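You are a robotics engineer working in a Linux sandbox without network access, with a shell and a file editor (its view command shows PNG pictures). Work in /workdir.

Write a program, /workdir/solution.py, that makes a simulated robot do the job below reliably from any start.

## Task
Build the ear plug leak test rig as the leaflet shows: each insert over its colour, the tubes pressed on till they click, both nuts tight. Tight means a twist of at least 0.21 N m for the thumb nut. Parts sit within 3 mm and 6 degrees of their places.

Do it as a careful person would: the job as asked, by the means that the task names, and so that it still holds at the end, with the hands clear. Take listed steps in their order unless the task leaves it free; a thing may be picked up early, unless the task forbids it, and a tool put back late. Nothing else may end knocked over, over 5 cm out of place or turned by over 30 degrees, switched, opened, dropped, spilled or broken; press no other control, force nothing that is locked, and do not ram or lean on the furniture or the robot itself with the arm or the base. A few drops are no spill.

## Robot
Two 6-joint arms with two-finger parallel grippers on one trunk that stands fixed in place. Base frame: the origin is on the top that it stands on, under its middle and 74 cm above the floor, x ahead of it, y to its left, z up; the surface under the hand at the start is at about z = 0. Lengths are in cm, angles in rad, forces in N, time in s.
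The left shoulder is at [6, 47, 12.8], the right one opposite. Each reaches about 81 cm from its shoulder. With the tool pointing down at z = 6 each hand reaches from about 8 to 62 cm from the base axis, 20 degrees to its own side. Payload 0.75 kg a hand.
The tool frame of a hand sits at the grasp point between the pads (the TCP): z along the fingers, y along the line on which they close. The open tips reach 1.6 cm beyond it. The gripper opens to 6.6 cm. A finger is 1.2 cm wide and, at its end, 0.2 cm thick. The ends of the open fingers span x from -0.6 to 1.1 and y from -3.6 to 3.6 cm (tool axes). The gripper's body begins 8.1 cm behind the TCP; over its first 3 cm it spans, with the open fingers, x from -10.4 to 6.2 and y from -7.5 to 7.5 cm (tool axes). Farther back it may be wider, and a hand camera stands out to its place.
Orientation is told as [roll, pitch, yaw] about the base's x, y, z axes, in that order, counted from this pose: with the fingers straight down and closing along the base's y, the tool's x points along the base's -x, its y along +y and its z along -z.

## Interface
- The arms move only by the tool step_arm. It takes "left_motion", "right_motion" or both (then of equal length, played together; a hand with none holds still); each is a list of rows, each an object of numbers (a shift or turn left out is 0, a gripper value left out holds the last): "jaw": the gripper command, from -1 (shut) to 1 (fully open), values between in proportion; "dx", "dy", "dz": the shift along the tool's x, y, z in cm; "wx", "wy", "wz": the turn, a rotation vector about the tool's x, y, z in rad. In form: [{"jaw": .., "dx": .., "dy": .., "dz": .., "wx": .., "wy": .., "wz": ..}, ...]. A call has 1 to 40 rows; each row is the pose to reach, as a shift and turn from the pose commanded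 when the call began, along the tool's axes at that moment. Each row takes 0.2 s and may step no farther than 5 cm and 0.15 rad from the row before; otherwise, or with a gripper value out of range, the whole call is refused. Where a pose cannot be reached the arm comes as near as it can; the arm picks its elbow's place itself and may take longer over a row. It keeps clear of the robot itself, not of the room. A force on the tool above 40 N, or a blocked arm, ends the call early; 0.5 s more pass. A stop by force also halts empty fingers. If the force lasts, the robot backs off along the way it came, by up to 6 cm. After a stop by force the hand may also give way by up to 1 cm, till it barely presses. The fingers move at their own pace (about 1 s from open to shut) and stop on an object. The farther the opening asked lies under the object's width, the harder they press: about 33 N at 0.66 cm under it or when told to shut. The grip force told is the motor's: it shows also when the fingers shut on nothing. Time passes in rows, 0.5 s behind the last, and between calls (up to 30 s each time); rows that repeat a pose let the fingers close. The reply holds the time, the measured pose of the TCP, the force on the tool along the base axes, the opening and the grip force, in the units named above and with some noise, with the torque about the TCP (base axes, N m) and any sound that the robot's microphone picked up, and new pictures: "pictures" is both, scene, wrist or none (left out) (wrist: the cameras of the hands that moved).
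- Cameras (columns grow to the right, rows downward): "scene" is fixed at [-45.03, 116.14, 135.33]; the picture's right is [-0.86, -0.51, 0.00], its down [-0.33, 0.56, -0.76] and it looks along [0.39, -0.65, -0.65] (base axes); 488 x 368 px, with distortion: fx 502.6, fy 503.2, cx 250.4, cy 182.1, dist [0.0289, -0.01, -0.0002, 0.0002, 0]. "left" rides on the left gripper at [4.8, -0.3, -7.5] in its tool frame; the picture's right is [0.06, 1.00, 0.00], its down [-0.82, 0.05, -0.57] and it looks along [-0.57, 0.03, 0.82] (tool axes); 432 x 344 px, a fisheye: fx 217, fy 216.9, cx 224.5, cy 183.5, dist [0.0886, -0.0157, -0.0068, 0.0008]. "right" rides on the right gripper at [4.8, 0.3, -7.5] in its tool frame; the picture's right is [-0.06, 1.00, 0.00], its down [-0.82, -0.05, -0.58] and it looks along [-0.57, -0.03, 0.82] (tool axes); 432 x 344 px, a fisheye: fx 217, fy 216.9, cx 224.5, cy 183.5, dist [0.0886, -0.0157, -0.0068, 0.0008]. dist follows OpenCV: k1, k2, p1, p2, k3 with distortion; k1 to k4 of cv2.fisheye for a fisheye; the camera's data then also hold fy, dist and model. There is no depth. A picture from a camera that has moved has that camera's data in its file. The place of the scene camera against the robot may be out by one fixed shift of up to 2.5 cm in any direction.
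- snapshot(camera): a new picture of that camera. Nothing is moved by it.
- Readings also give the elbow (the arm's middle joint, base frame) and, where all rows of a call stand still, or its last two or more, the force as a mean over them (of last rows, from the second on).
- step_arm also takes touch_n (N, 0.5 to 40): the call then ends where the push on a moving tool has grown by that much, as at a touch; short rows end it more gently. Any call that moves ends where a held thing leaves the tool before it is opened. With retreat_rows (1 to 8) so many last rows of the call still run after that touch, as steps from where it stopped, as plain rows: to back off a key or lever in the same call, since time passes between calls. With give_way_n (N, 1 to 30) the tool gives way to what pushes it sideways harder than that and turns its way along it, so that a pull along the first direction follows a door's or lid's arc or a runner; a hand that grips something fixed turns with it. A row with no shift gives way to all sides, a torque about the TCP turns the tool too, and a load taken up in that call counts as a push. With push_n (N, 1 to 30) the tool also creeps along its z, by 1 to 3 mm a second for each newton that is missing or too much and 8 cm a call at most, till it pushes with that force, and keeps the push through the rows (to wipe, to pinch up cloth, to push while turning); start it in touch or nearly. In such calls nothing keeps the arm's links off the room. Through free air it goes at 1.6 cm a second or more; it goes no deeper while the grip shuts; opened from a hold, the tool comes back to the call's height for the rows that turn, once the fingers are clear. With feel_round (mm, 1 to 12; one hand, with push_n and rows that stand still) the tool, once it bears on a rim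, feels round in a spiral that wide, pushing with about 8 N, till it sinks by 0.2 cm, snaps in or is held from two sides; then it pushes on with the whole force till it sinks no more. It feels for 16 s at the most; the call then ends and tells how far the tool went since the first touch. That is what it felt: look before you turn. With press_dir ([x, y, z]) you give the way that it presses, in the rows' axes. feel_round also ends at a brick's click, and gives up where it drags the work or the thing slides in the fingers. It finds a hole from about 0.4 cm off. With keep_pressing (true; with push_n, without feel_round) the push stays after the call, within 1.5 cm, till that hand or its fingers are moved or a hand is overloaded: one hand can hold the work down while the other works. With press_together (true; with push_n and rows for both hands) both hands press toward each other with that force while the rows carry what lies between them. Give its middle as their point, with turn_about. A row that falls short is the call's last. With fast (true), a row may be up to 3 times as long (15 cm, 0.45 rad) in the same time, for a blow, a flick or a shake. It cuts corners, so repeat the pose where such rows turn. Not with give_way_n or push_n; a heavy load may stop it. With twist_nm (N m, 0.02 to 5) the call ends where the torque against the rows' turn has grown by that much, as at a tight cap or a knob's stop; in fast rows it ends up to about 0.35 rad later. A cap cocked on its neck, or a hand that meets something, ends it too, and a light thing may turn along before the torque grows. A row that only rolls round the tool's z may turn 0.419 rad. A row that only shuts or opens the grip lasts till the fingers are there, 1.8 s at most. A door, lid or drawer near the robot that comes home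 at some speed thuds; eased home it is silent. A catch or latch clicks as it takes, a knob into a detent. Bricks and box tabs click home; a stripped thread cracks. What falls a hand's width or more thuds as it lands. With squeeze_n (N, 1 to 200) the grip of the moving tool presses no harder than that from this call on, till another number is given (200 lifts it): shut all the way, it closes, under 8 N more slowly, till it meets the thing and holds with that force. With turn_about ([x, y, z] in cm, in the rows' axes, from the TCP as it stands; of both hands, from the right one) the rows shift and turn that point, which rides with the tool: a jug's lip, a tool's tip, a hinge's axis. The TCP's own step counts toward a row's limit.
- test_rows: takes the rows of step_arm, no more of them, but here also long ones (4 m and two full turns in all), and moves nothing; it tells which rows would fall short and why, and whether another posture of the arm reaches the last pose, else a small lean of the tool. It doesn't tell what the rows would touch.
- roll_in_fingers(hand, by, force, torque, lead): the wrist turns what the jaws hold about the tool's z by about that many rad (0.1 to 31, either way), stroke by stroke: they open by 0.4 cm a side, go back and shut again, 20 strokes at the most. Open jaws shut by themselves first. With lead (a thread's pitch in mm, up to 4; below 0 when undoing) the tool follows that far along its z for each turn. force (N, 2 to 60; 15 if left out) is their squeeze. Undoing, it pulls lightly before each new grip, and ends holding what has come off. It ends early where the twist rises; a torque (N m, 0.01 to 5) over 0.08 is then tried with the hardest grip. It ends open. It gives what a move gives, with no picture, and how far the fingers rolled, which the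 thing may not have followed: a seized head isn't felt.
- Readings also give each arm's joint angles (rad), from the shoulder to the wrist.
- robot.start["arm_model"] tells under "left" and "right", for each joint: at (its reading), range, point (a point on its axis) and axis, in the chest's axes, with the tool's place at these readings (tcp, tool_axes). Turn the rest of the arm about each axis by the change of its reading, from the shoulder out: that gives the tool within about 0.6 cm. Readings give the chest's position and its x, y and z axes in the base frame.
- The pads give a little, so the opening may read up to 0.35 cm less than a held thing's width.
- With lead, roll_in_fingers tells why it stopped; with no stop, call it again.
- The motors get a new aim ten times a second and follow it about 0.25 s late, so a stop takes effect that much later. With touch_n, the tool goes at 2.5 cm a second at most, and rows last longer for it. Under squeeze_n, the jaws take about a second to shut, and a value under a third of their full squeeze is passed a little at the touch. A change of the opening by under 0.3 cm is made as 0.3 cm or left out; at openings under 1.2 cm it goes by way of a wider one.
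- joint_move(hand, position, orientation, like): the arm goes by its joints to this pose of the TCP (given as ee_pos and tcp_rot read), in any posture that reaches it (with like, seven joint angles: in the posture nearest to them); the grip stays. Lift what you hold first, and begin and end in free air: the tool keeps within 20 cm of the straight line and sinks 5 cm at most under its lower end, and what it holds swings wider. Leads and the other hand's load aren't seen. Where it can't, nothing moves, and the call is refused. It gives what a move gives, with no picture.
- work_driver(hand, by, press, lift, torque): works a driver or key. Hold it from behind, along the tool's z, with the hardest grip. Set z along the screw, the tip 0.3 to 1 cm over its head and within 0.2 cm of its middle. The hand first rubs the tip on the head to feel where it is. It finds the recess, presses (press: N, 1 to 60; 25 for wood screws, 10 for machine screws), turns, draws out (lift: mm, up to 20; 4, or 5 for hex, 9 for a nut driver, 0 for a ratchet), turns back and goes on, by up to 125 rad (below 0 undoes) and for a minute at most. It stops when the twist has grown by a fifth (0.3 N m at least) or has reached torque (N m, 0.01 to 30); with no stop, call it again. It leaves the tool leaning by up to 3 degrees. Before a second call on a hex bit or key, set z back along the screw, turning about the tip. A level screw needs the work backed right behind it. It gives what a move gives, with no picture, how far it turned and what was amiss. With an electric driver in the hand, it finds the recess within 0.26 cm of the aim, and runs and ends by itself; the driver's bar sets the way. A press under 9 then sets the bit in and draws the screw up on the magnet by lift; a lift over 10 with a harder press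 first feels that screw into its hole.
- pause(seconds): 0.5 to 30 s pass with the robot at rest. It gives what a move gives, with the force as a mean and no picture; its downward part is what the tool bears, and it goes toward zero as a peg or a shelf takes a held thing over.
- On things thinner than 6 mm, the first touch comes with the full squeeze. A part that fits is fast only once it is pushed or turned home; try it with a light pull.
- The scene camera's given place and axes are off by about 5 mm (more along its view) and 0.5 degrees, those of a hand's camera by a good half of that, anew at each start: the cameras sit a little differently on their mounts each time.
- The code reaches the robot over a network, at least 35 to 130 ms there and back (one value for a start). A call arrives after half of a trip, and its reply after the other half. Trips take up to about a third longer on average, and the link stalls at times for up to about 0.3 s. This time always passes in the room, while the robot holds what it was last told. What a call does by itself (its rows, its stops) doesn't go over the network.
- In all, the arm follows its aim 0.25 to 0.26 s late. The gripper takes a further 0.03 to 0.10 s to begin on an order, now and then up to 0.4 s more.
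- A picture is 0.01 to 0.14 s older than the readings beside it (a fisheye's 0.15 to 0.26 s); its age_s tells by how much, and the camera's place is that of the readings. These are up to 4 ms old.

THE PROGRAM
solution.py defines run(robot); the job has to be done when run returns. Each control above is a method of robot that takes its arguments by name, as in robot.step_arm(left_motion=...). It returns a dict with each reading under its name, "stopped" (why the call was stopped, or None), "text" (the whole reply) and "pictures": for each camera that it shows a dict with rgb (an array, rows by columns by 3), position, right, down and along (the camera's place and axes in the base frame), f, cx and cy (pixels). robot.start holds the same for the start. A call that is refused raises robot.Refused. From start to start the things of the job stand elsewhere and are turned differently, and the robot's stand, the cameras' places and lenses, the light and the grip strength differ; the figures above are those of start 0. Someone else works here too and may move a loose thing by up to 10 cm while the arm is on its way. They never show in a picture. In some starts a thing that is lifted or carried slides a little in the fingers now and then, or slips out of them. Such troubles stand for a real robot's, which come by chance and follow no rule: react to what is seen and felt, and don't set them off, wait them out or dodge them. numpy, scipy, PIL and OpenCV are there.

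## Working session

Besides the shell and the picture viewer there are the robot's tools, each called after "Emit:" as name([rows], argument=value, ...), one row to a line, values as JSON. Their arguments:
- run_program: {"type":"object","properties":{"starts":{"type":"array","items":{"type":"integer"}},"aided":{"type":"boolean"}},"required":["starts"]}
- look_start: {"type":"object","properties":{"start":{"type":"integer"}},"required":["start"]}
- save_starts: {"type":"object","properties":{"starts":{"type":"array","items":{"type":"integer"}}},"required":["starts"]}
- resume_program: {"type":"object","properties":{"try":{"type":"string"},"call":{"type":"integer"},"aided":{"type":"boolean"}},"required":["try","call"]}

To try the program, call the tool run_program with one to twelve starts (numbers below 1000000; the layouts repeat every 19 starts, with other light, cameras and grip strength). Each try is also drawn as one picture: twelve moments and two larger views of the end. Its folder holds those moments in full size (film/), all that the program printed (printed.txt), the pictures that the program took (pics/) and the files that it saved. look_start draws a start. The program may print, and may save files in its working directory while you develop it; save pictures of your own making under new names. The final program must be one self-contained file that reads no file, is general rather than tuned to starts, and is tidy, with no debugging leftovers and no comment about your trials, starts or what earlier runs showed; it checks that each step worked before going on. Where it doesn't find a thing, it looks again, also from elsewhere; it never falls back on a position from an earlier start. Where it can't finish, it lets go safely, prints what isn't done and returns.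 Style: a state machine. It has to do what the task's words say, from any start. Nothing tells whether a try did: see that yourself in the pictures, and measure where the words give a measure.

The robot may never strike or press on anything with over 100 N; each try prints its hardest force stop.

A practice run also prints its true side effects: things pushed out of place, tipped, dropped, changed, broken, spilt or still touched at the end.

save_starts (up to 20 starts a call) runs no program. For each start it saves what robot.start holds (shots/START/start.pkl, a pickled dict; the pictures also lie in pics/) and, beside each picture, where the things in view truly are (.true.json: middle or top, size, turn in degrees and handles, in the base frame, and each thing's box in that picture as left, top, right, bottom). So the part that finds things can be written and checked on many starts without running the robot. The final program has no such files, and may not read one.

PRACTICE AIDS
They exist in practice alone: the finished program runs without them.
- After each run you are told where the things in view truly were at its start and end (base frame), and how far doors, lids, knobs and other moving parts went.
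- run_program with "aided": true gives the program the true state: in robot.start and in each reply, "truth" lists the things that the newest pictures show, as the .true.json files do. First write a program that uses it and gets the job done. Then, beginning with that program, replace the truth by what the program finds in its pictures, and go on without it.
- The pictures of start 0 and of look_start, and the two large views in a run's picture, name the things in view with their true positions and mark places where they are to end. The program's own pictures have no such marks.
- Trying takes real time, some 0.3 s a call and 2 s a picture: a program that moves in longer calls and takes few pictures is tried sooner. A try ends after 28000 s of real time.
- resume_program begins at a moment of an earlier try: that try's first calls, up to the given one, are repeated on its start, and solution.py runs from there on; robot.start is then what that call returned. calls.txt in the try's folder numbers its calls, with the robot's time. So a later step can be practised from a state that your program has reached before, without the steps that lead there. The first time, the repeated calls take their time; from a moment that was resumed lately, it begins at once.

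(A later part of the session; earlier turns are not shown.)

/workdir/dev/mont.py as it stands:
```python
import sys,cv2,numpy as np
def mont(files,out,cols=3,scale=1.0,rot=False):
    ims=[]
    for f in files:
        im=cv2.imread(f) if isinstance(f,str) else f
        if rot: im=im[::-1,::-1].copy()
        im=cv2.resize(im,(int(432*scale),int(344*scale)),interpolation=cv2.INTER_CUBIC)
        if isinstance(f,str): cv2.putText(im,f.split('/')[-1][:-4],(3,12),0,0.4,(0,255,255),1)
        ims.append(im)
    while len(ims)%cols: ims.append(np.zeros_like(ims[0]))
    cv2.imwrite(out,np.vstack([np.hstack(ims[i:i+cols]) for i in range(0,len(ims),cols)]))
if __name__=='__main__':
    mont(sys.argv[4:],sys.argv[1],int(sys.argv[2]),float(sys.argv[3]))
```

Emit:
run_program(starts=[175,176,177,178,179,180,181,182,183,184,185,186])

```text
start 175: the program ran to its end; ended at 1797 s after 833 calls; force stops 0; side effects: none; picture: runs/091_start175/film.png
truly, at the start (base frame, cm): leak rig base middle [28.0, -2.6, 9.5], turned -88.0 degrees; drip tray middle [13.5, -0.4, 1.3], turned -120.0 degrees; deck plate middle [27.0, 19.7, 0.5], turned -10.0 degrees; canal insert middle [14.4, -32.0, 2.2], turned 171.0 degrees; canal insert middle [18.8, -19.4, 2.2], turned -172.0 degrees; canal insert middle [40.0, -3.5, 2.2], turned 101.0 degrees; clamp bar middle [21.3, -37.1, 0.6], turned -88.0 degrees; water tube middle [4.4, -16.7, 1.5], turned -126.0 degrees; water tube middle [39.6, 8.0, 1.5], turned -19.0 degrees; water tube middle [33.3, -32.6, 1.5], turned 33.0 degrees; thumb nut middle [14.3, 30.6, 0.8], turned 44.0 degrees; thumb nut middle [10.1, 13.7, 0.8], turned 104.0 degrees; teal swim shirt middle [28.3, 62.0, 3.0], its own corners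 (two of the hem, then the upper outer ends) [[20.6, 64.1, 0.2], [27.2, 59.1, 0.5], [27.1, 53.4, 0.1], [22.8, 70.9, 0.1]], the middle of its top edge [38.1, 59.5, 0.9], 18% lying open
truly, at the end (base frame, cm): leak rig base middle [27.9, -2.4, 9.5], turned -88.0 degrees; drip tray middle [27.9, -2.5, 2.9], turned -87.0 degrees; deck plate middle [27.9, -2.5, 6.1], turned -87.0 degrees; canal insert middle [27.7, 2.7, 7.8], turned 83.0 degrees; canal insert middle [28.0, -2.4, 7.8], turned 175.0 degrees; canal insert middle [28.2, -7.7, 7.8], turned 126.0 degrees; clamp bar middle [28.0, -2.4, 16.4], turned 92.0 degrees; water tube middle [28.0, -2.4, 11.8], turned 66.0 degrees; water tube middle [28.2, -7.7, 11.8], turned 14.0 degrees; water tube middle [27.7, 2.7, 11.8], turned -147.0 degrees; thumb nut middle [28.3, -12.2, 17.7], turned -17.0 degrees; thumb nut middle [27.5, 7.3, 17.7], turned -32.0 degrees; teal swim shirt middle [28.3, 62.0, 3.0], its own corners (two of the hem, then the upper outer ends) [[20.6, 64.1, 0.2], [27.2, 59.1, 0.5], [27.1, 53.4, 0.1], [22.8, 70.9, 0.1]], the middle of its top edge [38.1, 59.5, 0.9], 18% lying open
The rig is built.

start 176: the program ran to its end; ended at 2094 s after 919 calls; force stops 0; side effects: none; picture: runs/091_start176/film.png
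truly, at the start (base frame, cm): leak rig base middle [27.7, -1.4, 9.5], turned 89.0 degrees; drip tray middle [18.3, -0.3, 1.3], turned -89.0 degrees; deck plate middle [15.1, 32.0, 0.5], turned -167.0 degrees; canal insert middle [26.6, -40.6, 2.2], turned 175.0 degrees; canal insert middle [21.7, -28.0, 2.2], turned 11.0 degrees; canal insert middle [40.1, 20.7, 2.2], turned -159.0 degrees; clamp bar middle [10.6, -18.7, 0.6], turned -170.0 degrees; water tube middle [35.4, -37.1, 1.5], turned -20.0 degrees; water tube middle [38.1, 0.2, 1.5], turned -72.0 degrees; water tube middle [38.8, -10.1, 1.5], turned -62.0 degrees; thumb nut middle [7.8, -6.0, 0.8], turned 151.0 degrees; thumb nut middle [22.9, 18.0, 0.8], turned 97.0 degrees; teal swim shirt middle [28.3, 62.0, 3.0], its own corners (two of the hem, then the upper outer ends) [[20.6, 64.1, 0.2], [27.2, 59.1, 0.5], [27.1, 53.4, 0.1], [22.8, 70.9, 0.1]], the middle of its top edge [38.2, 59.5, 0.9], 18% lying open; leak rig leaflet middle [55.2, -8.4, 13.3], turned -90.0 degrees
truly, at the end (base frame, cm): leak rig base middle [27.7, -1.2, 9.5], turned 89.0 degrees; drip tray middle [27.7, -1.0, 2.9], turned -91.0 degrees; deck plate middle [27.8, -1.2, 6.1], turned 89.0 degrees; canal insert middle [27.7, -6.5, 7.8], turned -147.0 degrees; canal insert middle [27.7, -1.2, 7.8], turned -32.0 degrees; canal insert middle [27.9, 4.0, 7.8], turned 173.0 degrees; clamp bar middle [27.7, -1.2, 16.4], turned -91.0 degrees; water tube middle [27.7, -6.5, 11.8], turned -141.0 degrees; water tube middle [27.9, 4.0, 11.8], turned -19.0 degrees; water tube middle [27.7, -1.2, 11.8], turned -57.0 degrees; thumb nut middle [27.6, -11.0, 17.7], turned 143.0 degrees; thumb nut middle [27.9, 8.6, 17.7], turned -48.0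 degrees; teal swim shirt middle [28.3, 62.0, 3.0], its own corners (two of the hem, then the upper outer ends) [[20.6, 64.1, 0.2], [27.2, 59.1, 0.5], [27.1, 53.4, 0.1], [22.8, 70.9, 0.1]], the middle of its top edge [38.2, 59.5, 0.9], 18% lying open
Setback (fit the tray at x = 0.0): the part is not where it was
The rig is built.

start 177: the program ran to its end; ended at 2104 s after 895 calls; force stops 0; side effects: none; picture: runs/091_start177/film.png
truly, at the start (base frame, cm): leak rig base middle [33.4, -13.7, 9.5], turned 150.0 degrees; drip tray middle [11.1, -10.5, 1.3], turned -99.0 degrees; deck plate middle [33.8, 29.4, 0.5], turned 5.0 degrees; canal insert middle [34.0, 8.9, 2.2], turned -141.0 degrees; canal insert middle [19.3, -30.7, 2.2], turned -144.0 degrees; canal insert middle [34.0, 17.0, 2.2], turned 138.0 degrees; clamp bar middle [36.2, -41.0, 0.6], turned -87.0 degrees; water tube middle [28.0, -31.8, 1.5], turned -38.0 degrees; water tube middle [44.2, -9.3, 1.5], turned 145.0 degrees; water tube middle [45.1, 6.5, 1.5], turned -96.0 degrees; thumb nut middle [42.2, 16.7, 0.8], turned -38.0 degrees; thumb nut middle [21.9, 13.9, 0.8], turned -58.0 degrees; leak rig leaflet middle [60.4, -9.0, 13.3], turned -90.0 degrees
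truly, at the end (base frame, cm): leak rig base middle [33.2, -14.0, 9.5], turned 149.0 degrees; drip tray middle [33.4, -14.1, 2.9], turned 149.0 degrees; deck plate middle [33.3, -14.0, 6.1], turned 149.0 degrees; canal insert middle [37.7, -16.6, 7.8], turned 117.0 degrees; canal insert middle [33.2, -14.0, 7.8], turned 2.0 degrees; canal insert middle [28.7, -11.4, 7.8], turned -114.0 degrees; clamp bar middle [33.3, -14.0, 16.4], turned 149.0 degrees; water tube middle [33.2, -14.0, 11.8], turned 120.0 degrees; water tube middle [28.7, -11.4, 11.8], turned -136.0 degrees; water tube middle [37.7, -16.6, 11.8], turned 14.0 degrees; thumb nut middle [41.7, -19.0, 17.7], turned 161.0 degrees; thumb nut middle [24.8, -9.0, 17.7], turned -111.0 degrees; teal swim shirt middle [33.3, 57.0, 3.0], its own corners (two of the hem, then the upper outer ends) [[25.6, 59.1, 0.2], [32.2, 54.1, 0.5], [32.1, 48.4, 0.1], [27.8, 65.9, 0.1]], the middle of its top edge [43.2, 54.5, 0.9], 18% lying open
Setback (fit the nut at x = -9.8): the fingers did not close on the part
The rig is built.

start 178: the program ran to its end; ended at 1947 s after 907 calls; force stops 0; side effects: none; picture: runs/091_start178/film.png
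truly, at the start (base frame, cm): leak rig base middle [28.0, -4.0, 9.5], turned -90.0 degrees; drip tray middle [17.9, -11.7, 1.3], turned -88.0 degrees; deck plate middle [30.4, 34.3, 0.5], turned -21.0 degrees; canal insert middle [33.4, -20.3, 2.2], turned 55.0 degrees; canal insert middle [38.4, -6.2, 2.2], turned 108.0 degrees; canal insert middle [16.6, 9.1, 2.2], turned -113.0 degrees; clamp bar middle [28.8, -36.4, 0.6], turned -66.0 degrees; water tube middle [7.7, -17.5, 1.5], turned -54.0 degrees; water tube middle [10.3, -30.9, 1.5], turned -164.0 degrees; water tube middle [37.6, 3.9, 1.5], turned 149.0 degrees; thumb nut middle [9.0, 0.5, 0.8], turned 174.0 degrees; thumb nut middle [31.7, 22.4, 0.8], turned -148.0 degrees; leak rig leaflet middle [54.1, -5.1, 13.3], turned -95.0 degrees
truly, at the end (base frame, cm): leak rig base middle [27.5, -4.0, 9.5], turned -91.0 degrees; drip tray middle [27.6, -4.0, 2.9], turned -90.0 degrees; deck plate middle [27.5, -3.9, 6.1], turned -91.0 degrees; canal insert middle [27.6, 1.3, 7.8], turned 66.0 degrees; canal insert middle [27.5, -3.9, 7.8], turned 122.0 degrees; canal insert middle [27.5, -9.1, 7.8], turned -130.0 degrees; clamp bar middle [27.6, -3.9, 16.4], turned -91.0 degrees; water tube middle [27.6, 1.3, 11.8], turned 36.0 degrees; water tube middle [27.5, -3.9, 11.8], turned -114.0 degrees; water tube middle [27.5, -9.1, 11.8], turned -157.0 degrees; thumb nut middle [27.4, -13.8, 17.7], turned -176.0 degrees; thumb nut middle [27.7, 5.8, 17.7], turned 70.0 degrees; teal swim shirt middle [28.3, 62.0, 3.0], its own corners (two of the hem, then the upper outer ends) [[20.6, 64.1, 0.2], [27.2, 59.1, 0.5], [27.1, 53.4, 0.1], [22.8, 70.9, 0.1]], the middle of its top edge [38.2, 59.5, 0.9], 18%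 lying open
Setback (fit the tube at x = 5.2): the part has slid in the fingers, or its place has moved
Setback (fit the bar at x = 0.0): the arm has stopped (stopped in row 11 (right hand): the held thing left the tool; the commanded pose is now the measured one)
Setback (fit the nut at x = 9.8): the part lies out of reach
The rig is built.

start 179: the program ran to its end; ended at 1843 s after 846 calls; force stops 0; side effects: none; picture: runs/091_start179/film.png
truly, at the start (base frame, cm): leak rig base middle [31.9, -7.9, 9.5], turned -88.0 degrees; drip tray middle [22.5, -9.0, 1.3], turned -90.0 degrees; deck plate middle [26.2, 11.2, 0.5], turned 8.0 degrees; canal insert middle [42.8, -17.2, 2.2], turned -153.0 degrees; canal insert middle [38.9, -26.4, 2.2], turned -15.0 degrees; canal insert middle [27.9, 24.5, 2.2], turned 68.0 degrees; clamp bar middle [34.4, -38.4, 0.6], turned -9.0 degrees; water tube middle [27.4, -27.4, 1.5], turned -51.0 degrees; water tube middle [11.4, -29.5, 1.5], turned 131.0 degrees; water tube middle [15.1, -22.4, 1.5], turned -80.0 degrees; thumb nut middle [13.4, -14.4, 0.8], turned -53.0 degrees; thumb nut middle [9.6, 6.2, 0.8], turned 91.0 degrees; teal swim shirt middle [33.3, 57.0, 3.0], its own corners (two of the hem, then the upper outer ends) [[25.6, 59.1, 0.2], [32.2, 54.1, 0.5], [32.1, 48.4, 0.1], [27.8, 65.9, 0.1]], the middle of its top edge [43.1, 54.5, 0.9], 18% lying open
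truly, at the end (base frame, cm): leak rig base middle [32.1, -5.5, 9.5], turned -88.0 degrees; drip tray middle [32.1, -5.6, 2.9], turned -88.0 degrees; deck plate middle [32.2, -5.6, 6.1], turned 91.0 degrees; canal insert middle [32.0, -0.4, 7.8], turned 90.0 degrees; canal insert middle [32.1, -5.5, 7.8], turned 43.0 degrees; canal insert middle [32.3, -10.8, 7.8], turned 60.0 degrees; clamp bar middle [32.2, -5.5, 16.4], turned 92.0 degrees; water tube middle [32.3, -10.8, 11.8], turned 13.0 degrees; water tube middle [32.1, -5.5, 11.8], turned -118.0 degrees; water tube middle [32.0, -0.4, 11.8], turned 46.0 degrees; thumb nut middle [32.4, -15.3, 17.7], turned -147.0 degrees; thumb nut middle [31.9, 4.3, 17.7], turned -93.0 degrees; teal swim shirt middle [33.3, 57.0, 3.0], its own corners (two of the hem, then the upper outer ends) [[25.6, 59.1, 0.2], [32.2, 54.1, 0.5], [32.1, 48.4, 0.1], [27.8, 65.9, 0.1]], the middle of its top edge [43.1, 54.5, 0.9], 18% lying open
The rig is built.

start 180: the program ran to its end; ended at 1858 s after 887 calls; force stops 0; side effects: none; picture: runs/091_start180/film.png
truly, at the start (base frame, cm): leak rig base middle [27.1, -4.5, 9.5], turned -89.0 degrees; drip tray middle [16.4, -13.2, 1.3], turned -100.0 degrees; deck plate middle [33.6, 29.0, 0.5], turned -83.0 degrees; canal insert middle [29.8, -35.3, 2.2], turned 169.0 degrees; canal insert middle [-0.9, -15.7, 2.2], turned 7.0 degrees; canal insert middle [25.8, 14.0, 2.2], turned -164.0 degrees; clamp bar middle [44.9, -35.1, 0.6], turned 104.0 degrees; water tube middle [38.9, 5.8, 1.5], turned -18.0 degrees; water tube middle [12.8, -27.3, 1.5], turned -86.0 degrees; water tube middle [31.8, -27.3, 1.5], turned 148.0 degrees; thumb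 nut middle [-1.7, 7.8, 0.8], turned -173.0 degrees; thumb nut middle [12.5, 12.6, 0.8], turned -175.0 degrees; teal swim shirt middle [28.3, 62.0, 3.0], its own corners (two of the hem, then the upper outer ends) [[20.6, 64.1, 0.2], [27.2, 59.1, 0.5], [27.1, 53.4, 0.1], [22.8, 70.9, 0.1]], the middle of its top edge [38.1, 59.5, 0.9], 18% lying open
truly, at the end (base frame, cm): leak rig base middle [27.1, -4.3, 9.5], turned -90.0 degrees; drip tray middle [27.2, -4.1, 2.9], turned -90.0 degrees; deck plate middle [27.1, -4.3, 6.1], turned -90.0 degrees; canal insert middle [27.1, 0.9, 7.8], turned 41.0 degrees; canal insert middle [27.1, -4.3, 7.8], turned 8.0 degrees; canal insert middle [27.2, -9.5, 7.8], turned 125.0 degrees; clamp bar middle [27.1, -4.3, 16.4], turned -90.0 degrees; water tube middle [27.2, -9.5, 11.8], turned 14.0 degrees; water tube middle [27.1, 0.9, 11.8], turned 32.0 degrees; water tube middle [27.1, -4.3, 11.8], turned 60.0 degrees; thumb nut middle [27.2, -14.1, 17.7], turned -59.0 degrees; thumb nut middle [27.0, 5.5, 17.7], turned -124.0 degrees; teal swim shirt middle [28.3, 62.0, 3.0], its own corners (two of the hem, then the upper outer ends) [[20.6, 64.1, 0.2], [27.2, 59.1, 0.5], [27.1, 53.4, 0.1], [22.8, 70.9, 0.1]], the middle of its top edge [38.1, 59.5, 0.9], 18% lying open
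The rig is built.

start 181: the program ran to its end; ended at 1647 s after 661 calls; force stops 0; side effects: none; picture: runs/091_start181/film.png
truly, at the start (base frame, cm): leak rig base middle [28.8, 0.0, 9.5], turned -92.0 degrees; drip tray middle [13.6, -12.1, 1.3], turned 61.0 degrees; deck plate middle [31.0, 19.8, 0.5], turned -7.0 degrees; canal insert middle [20.7, -23.8, 2.2], turned 100.0 degrees; canal insert middle [20.2, -29.7, 2.2], turned -89.0 degrees; canal insert middle [9.5, 1.7, 2.2], turned -158.0 degrees; clamp bar middle [37.6, -29.2, 0.6], turned 1.0 degrees; water tube middle [17.7, 2.9, 1.5], turned 107.0 degrees; water tube middle [11.3, -26.9, 1.5], turned -68.0 degrees; water tube middle [41.1, -1.6, 1.5], turned -14.0 degrees; thumb nut middle [16.2, 9.2, 0.8], turned -164.0 degrees; thumb nut middle [33.8, 30.0, 0.8], turned -112.0 degrees; leak rig leaflet middle [55.4, -4.0, 13.3], turned -90.0 degrees
truly, at the end (base frame, cm): leak rig base middle [28.8, 0.1, 9.5], turned -91.0 degrees; drip tray middle [28.6, 0.0, 2.9], turned 89.0 degrees; deck plate middle [28.8, 0.0, 6.1], turned -91.0 degrees; canal insert middle [28.9, 5.3, 7.8], turned 78.0 degrees; canal insert middle [29.2, 0.0, 8.2], turned -170.0 degrees; canal insert middle [28.6, -5.1, 7.8], turned -113.0 degrees; clamp bar middle [28.8, 0.1, 16.9], turned 89.0 degrees; water tube middle [28.7, -5.1, 11.8], turned -168.0 degrees; water tube middle [28.9, 5.3, 11.8], turned 26.0 degrees; water tube middle [30.2, 0.0, 12.1], turned -119.0 degrees; thumb nut middle [-11.1, -38.6, 1.4], turned -120.0 degrees; thumb nut middle [29.0, 9.9, 17.8], turned 24.0 degrees; teal swim shirt middle [28.3, 62.0, 3.0], its own corners (two of the hem, then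 the upper outer ends) [[20.6, 64.1, 0.2], [27.2, 59.1, 0.5], [27.1, 53.4, 0.1], [22.8, 70.9, 0.1]], the middle of its top edge [38.2, 59.5, 0.9], 18% lying open
Setback (fit the nut at x = 9.8): the part is not in its place
Setback (fit the nut at x = 9.8): the arm has stopped (stopped in row 12 (right hand): the held thing left the tool; the commanded pose is now the measured one)
Setback (fit the nut at x = 9.8): the part is not in its place
Setback (fit the nut at x = 9.8): the arm has stopped (out of reach)
Setback (fit the nut at x = 9.8): the arm has stopped (out of reach)
Setback (fit the nut at x = 9.8): the robot refused a call (it found no way there; nothing moved)
Setback (fit the nut at x = 9.8): the robot refused a call (it found no way there; nothing moved)
Setback (fit the nut at x = 9.8): the robot refused a call (it found no way there; nothing moved)
Setback (fit the nut at x = 9.8): the robot refused a call (it found no way there; nothing moved)
Setback (fit the nut at x = 9.8): the robot refused a call (it found no way there; nothing moved)
Setback (fit the nut at x = 9.8): the robot refused a call (it found no way there; nothing moved)
Setback (fit the nut at x = 9.8): the robot refused a call (it found no way there; nothing moved)
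Setback (fit the nut at x = 9.8): the robot refused a call (it found no way there; nothing moved)
Setback (fit the nut at x = 9.8): the robot refused a call (it found no way there; nothing moved)
Not done: fit the nut at x = 9.8; tighten the nut at x = 9.8; tighten the nut at x = -9.8; tighten the nut at x = 9.8

start 182: the program ran to its end; ended at 1816 s after 818 calls; force stops 0; side effects: none; picture: runs/091_start182/film.png
truly, at the start (base frame, cm): leak rig base middle [27.5, -0.9, 9.5], turned -86.0 degrees; drip tray middle [17.5, -4.0, 1.3], turned -90.0 degrees; deck plate middle [23.8, 20.7, 0.5], turned 160.0 degrees; canal insert middle [25.2, -18.2, 2.2], turned -79.0 degrees; canal insert middle [35.9, -23.7, 2.2], turned -121.0 degrees; canal insert middle [41.4, 30.0, 2.2], turned -80.0 degrees; clamp bar middle [28.1, -39.9, 0.6], turned -20.0 degrees; water tube middle [9.1, -23.4, 1.5], turned -176.0 degrees; water tube middle [7.1, -10.4, 1.5], turned -50.0 degrees; water tube middle [37.9, 0.7, 1.5], turned 176.0 degrees; thumb nut middle [19.2, 33.7, 0.8], turned 57.0 degrees; thumb nut middle [10.2, -2.8, 0.8], turned 1.0 degrees; leak rig leaflet middle [53.8, -11.1, 13.3], turned -95.0 degrees
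truly, at the end (base frame, cm): leak rig base middle [27.9, -1.0, 9.5], turned -87.0 degrees; drip tray middle [27.9, -0.9, 2.9], turned -87.0 degrees; deck plate middle [27.9, -0.9, 6.1], turned 93.0 degrees; canal insert middle [27.5, 4.3, 7.8], turned -6.0 degrees; canal insert middle [27.9, -0.9, 7.8], turned -68.0 degrees; canal insert middle [28.2, -6.1, 7.8], turned -164.0 degrees; clamp bar middle [27.9, -0.9, 16.4], turned 94.0 degrees; water tube middle [27.9, -0.9, 11.8], turned -115.0 degrees; water tube middle [27.5, 4.3, 11.8], turned 28.0 degrees; water tube middle [28.2, -6.1, 11.8], turned -8.0 degrees; thumb nut middle [28.5, -10.7, 17.7], turned -10.0 degrees; thumb nut middle [27.3, 8.8, 17.7], turned -111.0 degrees; teal swim shirt middle [28.3, 62.0, 3.0], its own corners (two of the hem, then the upper outer ends) [[20.6, 64.1, 0.2], [27.2, 59.1, 0.5], [27.1, 53.4, 0.1], [22.8, 70.9, 0.1]], the middle of its top edge [38.1, 59.5, 0.9], 18% lying open
The rig is built.

start 183: the program ran to its end; ended at 1805 s after 806 calls; force stops 0; side effects: none; picture: runs/091_start183/film.png
truly, at the start (base frame, cm): leak rig base middle [28.4, 3.1, 9.5], turned -85.0 degrees; drip tray middle [15.1, -6.9, 1.3], turned -105.0 degrees; deck plate middle [40.1, 1.7, 0.5], turned 84.0 degrees; canal insert middle [19.9, -22.3, 2.2], turned 29.0 degrees; canal insert middle [12.5, -31.6, 2.2], turned 145.0 degrees; canal insert middle [17.7, 14.8, 2.2], turned -137.0 degrees; clamp bar middle [33.0, -28.5, 0.6], turned 0.0 degrees; water tube middle [26.3, -37.8, 1.5], turned -47.0 degrees; water tube middle [40.1, -36.9, 1.5], turned 2.0 degrees; water tube middle [36.0, -19.8, 1.5], turned -136.0 degrees; thumb nut middle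 [20.8, 30.9, 0.8], turned -6.0 degrees; thumb nut middle [8.3, 6.9, 0.8], turned -58.0 degrees; leak rig leaflet middle [55.4, -4.0, 13.3], turned -90.0 degrees
truly, at the end (base frame, cm): leak rig base middle [28.2, 3.1, 9.5], turned -86.0 degrees; drip tray middle [28.1, 3.0, 2.9], turned -87.0 degrees; deck plate middle [28.2, 3.1, 6.1], turned 94.0 degrees; canal insert middle [27.9, 8.3, 7.8], turned 13.0 degrees; canal insert middle [28.1, 3.1, 7.8], turned -65.0 degrees; canal insert middle [28.5, -2.0, 7.8], turned -27.0 degrees; clamp bar middle [28.2, 3.1, 16.4], turned 94.0 degrees; water tube middle [27.9, 8.3, 11.8], turned 30.0 degrees; water tube middle [28.1, 3.1, 11.8], turned 124.0 degrees; water tube middle [28.5, -2.0, 11.8], turned 18.0 degrees; thumb nut middle [28.8, -6.7, 17.7], turned 86.0 degrees; thumb nut middle [27.6, 12.8, 17.7], turned 173.0 degrees; teal swim shirt middle [28.3, 62.0, 3.0], its own corners (two of the hem, then the upper outer ends) [[20.6, 64.1, 0.2], [27.2, 59.1, 0.5], [27.1, 53.4, 0.1], [22.8, 70.9, 0.1]], the middle of its top edge [38.1, 59.5, 0.9], 18% lying open
The rig is built.

start 184: the program ran to its end; ended at 1801 s after 798 calls; force stops 0; side effects: none; picture: runs/091_start184/film.png
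truly, at the start (base frame, cm): leak rig base middle [32.3, -2.6, 9.5], turned -91.0 degrees; drip tray middle [21.5, 5.5, 1.3], turned -96.0 degrees; deck plate middle [12.1, 30.8, 0.5], turned -15.0 degrees; canal insert middle [38.7, -29.4, 2.2], turned 108.0 degrees; canal insert middle [44.9, -0.4, 2.2], turned 162.0 degrees; canal insert middle [42.7, -8.3, 2.2], turned -65.0 degrees; clamp bar middle [39.0, -39.8, 0.6], turned 11.0 degrees; water tube middle [22.2, -19.6, 1.5], turned 12.0 degrees; water tube middle [11.3, -6.9, 1.5], turned -78.0 degrees; water tube middle [35.7, -21.7, 1.5], turned -93.0 degrees; thumb nut middle [44.1, 9.4, 0.8], turned 98.0 degrees; thumb nut middle [12.4, 9.0, 0.8], turned -10.0 degrees; teal swim shirt middle [33.3, 62.0, 3.0], its own corners (two of the hem, then the upper outer ends) [[25.6, 64.1, 0.2], [32.2, 59.1, 0.5], [32.1, 53.4, 0.1], [27.8, 70.9, 0.1]], the middle of its top edge [43.2, 59.5, 0.9], 18% lying open
truly, at the end (base frame, cm): leak rig base middle [32.2, -2.6, 9.5], turned -92.0 degrees; drip tray middle [32.4, -2.6, 2.9], turned -92.0 degrees; deck plate middle [32.3, -2.5, 6.1], turned -92.0 degrees; canal insert middle [32.5, 2.7, 7.8], turned 144.0 degrees; canal insert middle [32.3, -2.6, 7.8], turned -165.0 degrees; canal insert middle [32.1, -7.8, 7.8], turned -48.0 degrees; clamp bar middle [32.3, -2.6, 16.4], turned 88.0 degrees; water tube middle [32.5, 2.7, 11.8], turned -155.0 degrees; water tube middle [32.3, -2.6, 11.8], turned 61.0 degrees; water tube middle [32.1, -7.8, 11.8], turned -167.0 degrees; thumb nut middle [31.9, -12.4, 17.7], turned 13.0 degrees; thumb nut middle [32.6, 7.2, 17.7], turned -58.0 degrees; teal swim shirt middle [33.3, 62.0, 3.0], its own corners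 (two of the hem, then the upper outer ends) [[25.6, 64.1, 0.2], [32.2, 59.1, 0.5], [32.1, 53.4, 0.1], [27.8, 70.9, 0.1]], the middle of its top edge [43.2, 59.5, 0.9], 18% lying open
The rig is built.

start 185: the program ran to its end; ended at 1710 s after 801 calls; force stops 0; side effects: none; picture: runs/091_start185/film.png
truly, at the start (base frame, cm): leak rig base middle [34.0, 2.4, 9.5], turned 101.0 degrees; drip tray middle [22.5, -9.0, 1.3], turned -90.0 degrees; deck plate middle [26.5, 20.3, 0.5], turned 176.0 degrees; canal insert middle [22.8, -38.9, 2.2], turned -82.0 degrees; canal insert middle [30.8, -18.0, 2.2], turned -23.0 degrees; canal insert middle [10.8, -3.5, 2.2], turned -160.0 degrees; clamp bar middle [43.3, -42.2, 0.6], turned -40.0 degrees; water tube middle [43.7, -24.2, 1.5], turned 152.0 degrees; water tube middle [14.3, -17.9, 1.5], turned -62.0 degrees; water tube middle [46.1, -13.8, 1.5], turned -50.0 degrees; thumb nut middle [28.3, 30.8, 0.8], turned -78.0 degrees; thumb nut middle [22.5, 6.7, 0.8], turned -106.0 degrees; teal swim shirt middle [33.3, 57.0, 3.0], its own corners (two of the hem, then the upper outer ends) [[25.6, 59.1, 0.2], [32.2, 54.1, 0.5], [32.1, 48.4, 0.1], [27.8, 65.9, 0.1]], the middle of its top edge [43.1, 54.5, 0.9], 18% lying open
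truly, at the end (base frame, cm): leak rig base middle [33.9, 2.4, 9.5], turned 101.0 degrees; drip tray middle [33.9, 2.3, 2.9], turned -79.0 degrees; deck plate middle [33.8, 2.4, 6.1], turned 101.0 degrees; canal insert middle [34.8, -2.7, 7.8], turned 24.0 degrees; canal insert middle [33.8, 2.3, 7.8], turned 19.0 degrees; canal insert middle [32.9, 7.4, 7.8], turned -158.0 degrees; clamp bar middle [33.9, 2.4, 16.4], turned 101.0 degrees; water tube middle [33.8, 2.3, 11.8], turned -109.0 degrees; water tube middle [34.8, -2.7, 11.8], turned -124.0 degrees; water tube middle [32.9, 7.4, 11.8], turned -4.0 degrees; thumb nut middle [32.1, 12.0, 17.7], turned -113.0 degrees; thumb nut middle [35.7, -7.2, 17.7], turned 95.0 degrees; teal swim shirt middle [33.3, 57.0, 3.0], its own corners (two of the hem, then the upper outer ends) [[25.6, 59.1, 0.2], [32.2, 54.1, 0.5], [32.1, 48.4, 0.1], [27.8, 65.9, 0.1]], the middle of its top edge [43.1, 54.5, 0.9], 18% lying open
The rig is built.

start 186: the program ran to its end; ended at 1917 s after 882 calls; force stops 0; side effects: none; picture: runs/091_start186/film.png
truly, at the start (base frame, cm): leak rig base middle [33.0, -4.0, 9.5], turned -90.0 degrees; drip tray middle [23.9, -5.2, 1.3], turned -91.0 degrees; deck plate middle [41.0, 32.5, 0.5], turned -7.0 degrees; canal insert middle [20.8, -19.1, 2.2], turned 16.0 degrees; canal insert middle [13.2, -19.3, 2.2], turned 19.0 degrees; canal insert middle [45.3, 11.3, 2.2], turned -154.0 degrees; clamp bar middle [39.5, -32.3, 0.6], turned -13.0 degrees; water tube middle [12.6, -31.3, 1.5], turned -153.0 degrees; water tube middle [37.1, -23.8, 1.5], turned -77.0 degrees; water tube middle [44.3, -0.8, 1.5], turned -95.0 degrees; thumb nut middle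 [27.1, 14.5, 0.8], turned -55.0 degrees; thumb nut middle [15.7, 0.5, 0.8], turned -35.0 degrees; leak rig leaflet middle [60.4, -4.0, 13.3], turned -90.0 degrees
truly, at the end (base frame, cm): leak rig base middle [33.0, -4.0, 9.5], turned -92.0 degrees; drip tray middle [33.0, -4.0, 2.9], turned -92.0 degrees; deck plate middle [32.9, -4.0, 6.1], turned -92.0 degrees; canal insert middle [33.0, 1.2, 7.8], turned 90.0 degrees; canal insert middle [33.0, -3.9, 7.8], turned -28.0 degrees; canal insert middle [32.8, -9.2, 7.8], turned 159.0 degrees; clamp bar middle [33.0, -3.9, 16.4], turned 88.0 degrees; water tube middle [33.0, 1.2, 11.8], turned -152.0 degrees; water tube middle [33.0, -3.9, 11.8], turned -122.0 degrees; water tube middle [32.8, -9.2, 11.8], turned -167.0 degrees; thumb nut middle [32.6, -13.8, 17.7], turned -102.0 degrees; thumb nut middle [33.3, 5.8, 17.7], turned -149.0 degrees; teal swim shirt middle [33.3, 62.0, 3.0], its own corners (two of the hem, then the upper outer ends) [[25.6, 64.1, 0.2], [32.2, 59.1, 0.5], [32.1, 53.4, 0.1], [27.8, 70.9, 0.1]], the middle of its top edge [43.2, 59.5, 0.9], 18% lying open
Setback (fit the blue insert at x = -5.2): the part is not where it was
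The rig is built.
```

View /workdir/runs/091_start181/film.png

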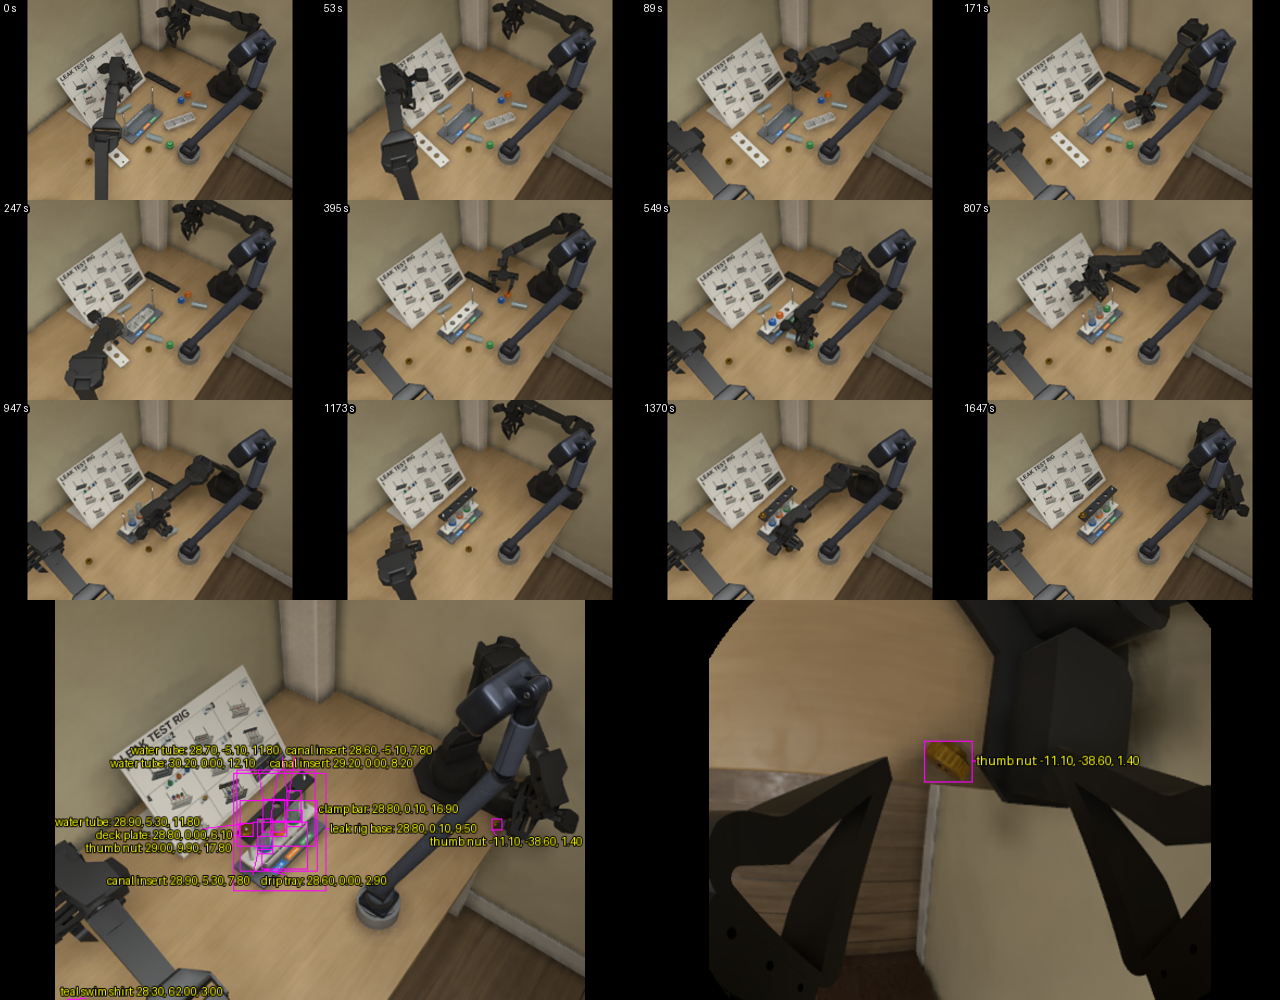

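```bash
cd /workdir; ls runs/091_start181; ls runs/091_start181/pics | grep png | tr '\n' ' '; ls runs/091_start181/film; sed -n '400,661p' runs/091_start181/calls.txt | awk '{printf "%s:%s%s ", $1, $2, ($4=="joint_move"?"J":"")}'; cat runs/091_start181/pics/$(ls runs/091_start181/pics | grep json | tail -1)
```

```text
calls.txt
film
film.png
pics
printed.txt
solution.py
000_left.png 000_right.png 000_scene.png 009_left.png 012_left.png 015_left.png 018_left.png 021_left.png 024_left.png 027_left.png 030_left.png 034_right.png 037_right.png 040_right.png 043_right.png 046_right.png 050_right.png 053_right.png 056_right.png 062_right.png 072_right.png 075_right.png 077_right.png 090_right.png 100_right.png 109_right.png 115_left.png 124_left.png 127_left.png 129_left.png 136_left.png 144_left.png 150_left.png 170_left.png 175_right.png 183_right.png 186_right.png 188_right.png 198_right.png 206_right.png 210_right.png 218_right.png 221_right.png 223_right.png 230_right.png 239_right.png 242_right.png 251_right.png 253_right.png 255_right.png 260_right.png 269_right.png 272_right.png 281_right.png 283_right.png 285_right.png 295_right.png 303_right.png 307_left.png 328_left.png 333_right.png 341_right.png 343_right.png 346_right.png 350_right.png 358_right.png 361_right.png 384_right.png 390_left.png 398_left.png 400_left.png 414_left.png 418_right.png 427_right.png 429_right.png 431_right.png 440_right.png 449_right.png 451_right.png 471_right.png 475_right.png 483_right.png 485_right.png 487_right.png 495_right.png 503_right.png 511_right.png 515_left.png 524_left.png 526_left.png 528_left.png 537_left.png 545_left.png 549_left.png 557_left.png 563_left.png 573_left.png 579_left.png 585_left.png 594_left.png 609_right.png 618_right.png 620_right.png 622_right.png 625_right.png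 628_right.png 636_right.png 644_right.png 648_right.png 651_right.png 654_right.png 657_right.png 659_right.png 662_right.png 676_right.png 680_right.png 683_right.png 686_right.png 689_right.png 691_right.png 694_right.png 698_right.png 701_right.png 705_right.png 708_right.png 713_right.png 00_0s.png
01_53s.png
02_89s.png
03_171s.png
04_247s.png
05_395s.png
06_549s.png
07_807s.png
08_947s.png
09_1173s.png
10_1370s.png
11_1647s.png
400:1025.1 401:1025.9J 402:1026.7J 403:1027.6J 404:1028.8 405:1030.0 406:1031.2 407:1032.4 408:1033.6 409:1034.8 410:1036.0 411:1037.2 412:1038.4 413:1039.6 414:1040.8 415:1041.6J 416:1044.0 417:1045.2 418:1046.8 419:1055.0 420:1056.2 421:1057.8 422:1059.8 423:1063.1 424:1065.5 425:1067.4 426:1069.6 427:1071.8 428:1074.8 429:1076.4 430:1083.7 431:1085.3 432:1089.5 433:1091.1 434:1093.8 435:1094.6J 436:1095.4J 437:1096.3J 438:1097.1J 439:1097.9J 440:1098.8J 441:1100.3 442:1103.2 443:1107.4 444:1110.1 445:1114.1 446:1122.7 447:1123.5 448:1125.1 449:1127.5 450:1129.1 451:1130.5 452:1131.9 453:1133.3 454:1136.5 455:1137.7 456:1139.3 457:1150.7 458:1155.6 459:1156.8 460:1158.4 461:1160.5 462:1164.0 463:1167.0 464:1169.4 465:1170.6 466:1172.8 467:1175.8 468:1177.4 469:1183.0 470:1184.6 471:1187.4 472:1189.0 473:1192.3 474:1193.1J 475:1194.0J 476:1194.8J 477:1195.6J 478:1196.4J 479:1197.2J 480:1198.0J 481:1199.6 482:1202.1 483:1203.7 484:1205.1 485:1206.5 486:1207.9 487:1210.5 488:1211.5 489:1213.1 490:1218.2 491:1219.4 492:1221.4 493:1223.0 494:1227.1 495:1228.0J 496:1230.0 497:1234.0 498:1235.4 499:1238.6 500:1240.2 501:1242.0J 502:1243.9 503:1247.9 504:1249.3 505:1252.5 506:1254.1 507:1255.7J 508:1256.5J 509:1257.3J 510:1258.1J 511:1258.9J 512:1260.7 513:1264.7 514:1266.1 515:1269.3 516:1270.9 517:1272.5J 518:1274.3 519:1278.3 520:1279.7 521:1283.0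 522:1284.5 523:1286.1J 524:1288.0 525:1292.0 526:1293.5 527:1296.7 528:1298.3 529:1299.8J 530:1300.7J 531:1301.5J 532:1303.3 533:1307.3 534:1308.7 535:1311.9 536:1313.5 537:1315.3J 538:1316.1J 539:1316.9J 540:1318.7 541:1323.2 542:1324.9 543:1326.3 544:1327.9 545:1329.5 546:1331.5 547:1342.1 548:1344.7 549:1353.0 550:1354.2 551:1355.8 552:1358.0 553:1361.2 554:1364.5 555:1366.8 556:1368.3 557:1370.5 558:1373.5 559:1375.1 560:1380.3 561:1381.9 562:1387.3 563:1388.9 564:1399.1 565:1400.7 566:1402.3 567:1411.4 568:1412.8 569:1414.4 570:1417.6 571:1418.4J 572:1419.2J 573:1420.0J 574:1420.8J 575:1421.7J 576:1422.5J 577:1424.1 578:1426.3 579:1427.9 580:1429.3 581:1430.9 582:1432.5 583:1435.1 584:1436.1 585:1437.7 586:1442.0 587:1443.4 588:1445.0 589:1449.5 590:1450.9 591:1452.5 592:1458.2 593:1459.6 594:1461.2 595:1468.9 596:1470.3 597:1472.0 598:1474.5 599:1476.1 600:1481.1 601:1482.3 602:1483.9 603:1492.3 604:1495.3 605:1498.3 606:1500.9 607:1503.1 608:1505.3 609:1508.8 610:1509.7J 611:1511.2 612:1513.1 613:1514.5 614:1515.9 615:1518.1 616:1519.7 617:1524.1 618:1525.5 619:1527.2 620:1531.9 621:1533.3 622:1534.9 623:1540.8 624:1542.2 625:1543.8 626:1553.0 627:1554.4 628:1556.0 629:1558.7 630:1560.3 631:1568.9 632:1570.3 633:1571.9 634:1581.4 635:1584.8 636:1586.2 637:1587.8 638:1597.5 639:1598.9 640:1600.5 641:1607.5 642:1608.9 643:1610.5 644:1618.2 645:1619.5 646:1621.2 647:1634.4 648:1635.2J 649:1637.2 650:1639.0 651:1640.6 652:1646.0 {"position": [-11.23, -32.92, 16.48], "right": [0.213, -0.8855, 0.4129], "down": [-0.9647, -0.1234, 0.2328], "along": [-0.1552, -0.448, -0.8805], "f": 217.0, "cx": 224.5, "cy": 183.5, "fy": 216.9, "dist": [0.0886, -0.0157, -0.0068, 0.0008], "model": "fisheye", "age_s": 0.204}
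```

```bash
cd /workdir && md5sum solution.py solution_091.py && ls runs | tail -20 && ls runs/091_start181 && ls runs/091_start181/pics | tail -80 | tr '\n' ' '
```

```text
a565726f614f65eb7de0b782fa22c2fb  solution.py
a565726f614f65eb7de0b782fa22c2fb  solution_091.py
087_start170
087_start171
087_start172
087_start173
087_start174
088_start167
089_start168
090_start168
091_start175
091_start176
091_start177
091_start178
091_start179
091_start180
091_start181
091_start182
091_start183
091_start184
091_start185
091_start186
calls.txt
film
film.png
pics
printed.txt
solution.py
511_right.json 511_right.png 515_left.json 515_left.png 524_left.json 524_left.png 526_left.json 526_left.png 528_left.json 528_left.png 537_left.json 537_left.png 545_left.json 545_left.png 549_left.json 549_left.png 557_left.json 557_left.png 563_left.json 563_left.png 573_left.json 573_left.png 579_left.json 579_left.png 585_left.json 585_left.png 594_left.json 594_left.png 609_right.json 609_right.png 618_right.json 618_right.png 620_right.json 620_right.png 622_right.json 622_right.png 625_right.json 625_right.png 628_right.json 628_right.png 636_right.json 636_right.png 644_right.json 644_right.png 648_right.json 648_right.png 651_right.json 651_right.png 654_right.json 654_right.png 657_right.json 657_right.png 659_right.json 659_right.png 662_right.json 662_right.png 676_right.json 676_right.png 680_right.json 680_right.png 683_right.json 683_right.png 686_right.json 686_right.png 689_right.json 689_right.png 691_right.json 691_right.png 694_right.json 694_right.png 698_right.json 698_right.png 701_right.json 701_right.png 705_right.json 705_right.png 708_right.json 708_right.png 713_right.json 713_right.png 
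```

```bash
cd /workdir && cat runs/091_start181/printed.txt | head -50; wc -l src/*.py
```

```text
Setback (fit the nut at x = 9.8): the part is not in its place
Setback (fit the nut at x = 9.8): the arm has stopped (stopped in row 12 (right hand): the held thing left the tool; the commanded pose is now the measured one)
Setback (fit the nut at x = 9.8): the part is not in its place
Setback (fit the nut at x = 9.8): the arm has stopped (out of reach)
Setback (fit the nut at x = 9.8): the arm has stopped (out of reach)
Setback (fit the nut at x = 9.8): the robot refused a call (it found no way there; nothing moved)
Setback (fit the nut at x = 9.8): the robot refused a call (it found no way there; nothing moved)
Setback (fit the nut at x = 9.8): the robot refused a call (it found no way there; nothing moved)
Setback (fit the nut at x = 9.8): the robot refused a call (it found no way there; nothing moved)
Setback (fit the nut at x = 9.8): the robot refused a call (it found no way there; nothing moved)
Setback (fit the nut at x = 9.8): the robot refused a call (it found no way there; nothing moved)
Setback (fit the nut at x = 9.8): the robot refused a call (it found no way there; nothing moved)
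Setback (fit the nut at x = 9.8): the robot refused a call (it found no way there; nothing moved)
Setback (fit the nut at x = 9.8): the robot refused a call (it found no way there; nothing moved)
Not done: fit the nut at x = 9.8; tighten the nut at x = 9.8; tighten the nut at x = -9.8; tighten the nut at x = 9.8
    97 src/10_geometry.py
   176 src/20_shapes.py
    88 src/30_kinematics.py
   247 src/40_vision.py
   347 src/50_world.py
   212 src/60_motion.py
   292 src/70_planning.py
   747 src/80_builder.py
  2206 total
```

```bash
cd /workdir && R=runs/091_start181/pics; ls $R | grep png | tr '\n' ' ' | cut -c1-1800; python dev/mont.py dev/m.png 4 0.9 $R/495_right.png $R/503_right.png $R/511_right.png $R/557_left.png $R/563_left.png $R/573_left.png $R/585_left.png $R/594_left.png $R/644_right.png $R/648_right.png $R/659_right.png $R/662_right.png
```

```text
000_left.png 000_right.png 000_scene.png 009_left.png 012_left.png 015_left.png 018_left.png 021_left.png 024_left.png 027_left.png 030_left.png 034_right.png 037_right.png 040_right.png 043_right.png 046_right.png 050_right.png 053_right.png 056_right.png 062_right.png 072_right.png 075_right.png 077_right.png 090_right.png 100_right.png 109_right.png 115_left.png 124_left.png 127_left.png 129_left.png 136_left.png 144_left.png 150_left.png 170_left.png 175_right.png 183_right.png 186_right.png 188_right.png 198_right.png 206_right.png 210_right.png 218_right.png 221_right.png 223_right.png 230_right.png 239_right.png 242_right.png 251_right.png 253_right.png 255_right.png 260_right.png 269_right.png 272_right.png 281_right.png 283_right.png 285_right.png 295_right.png 303_right.png 307_left.png 328_left.png 333_right.png 341_right.png 343_right.png 346_right.png 350_right.png 358_right.png 361_right.png 384_right.png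 390_left.png 398_left.png 400_left.png 414_left.png 418_right.png 427_right.png 429_right.png 431_right.png 440_right.png 449_right.png 451_right.png 471_right.png 475_right.png 483_right.png 485_right.png 487_right.png 495_right.png 503_right.png 511_right.png 515_left.png 524_left.png 526_left.png 528_left.png 537_left.png 545_left.png 549_left.png 557_left.png 563_left.png 573_left.png 579_left.png 585_left.png 594_left.png 609_right.png 618_right.png 620_right.png 622_right.png 625_right.png 628_right.png 636_right.png 644_right.png 648_right.png 651_right.png 654_right.png 657_right.png 659_right.png 662_right.png 676_right.png 680_right.png 683_right.png 686_right.png 689_right.png 691_right.png 694_right.png 698_right.png 701_right.png 705_right.png 708_right.png 713_right.png 
```

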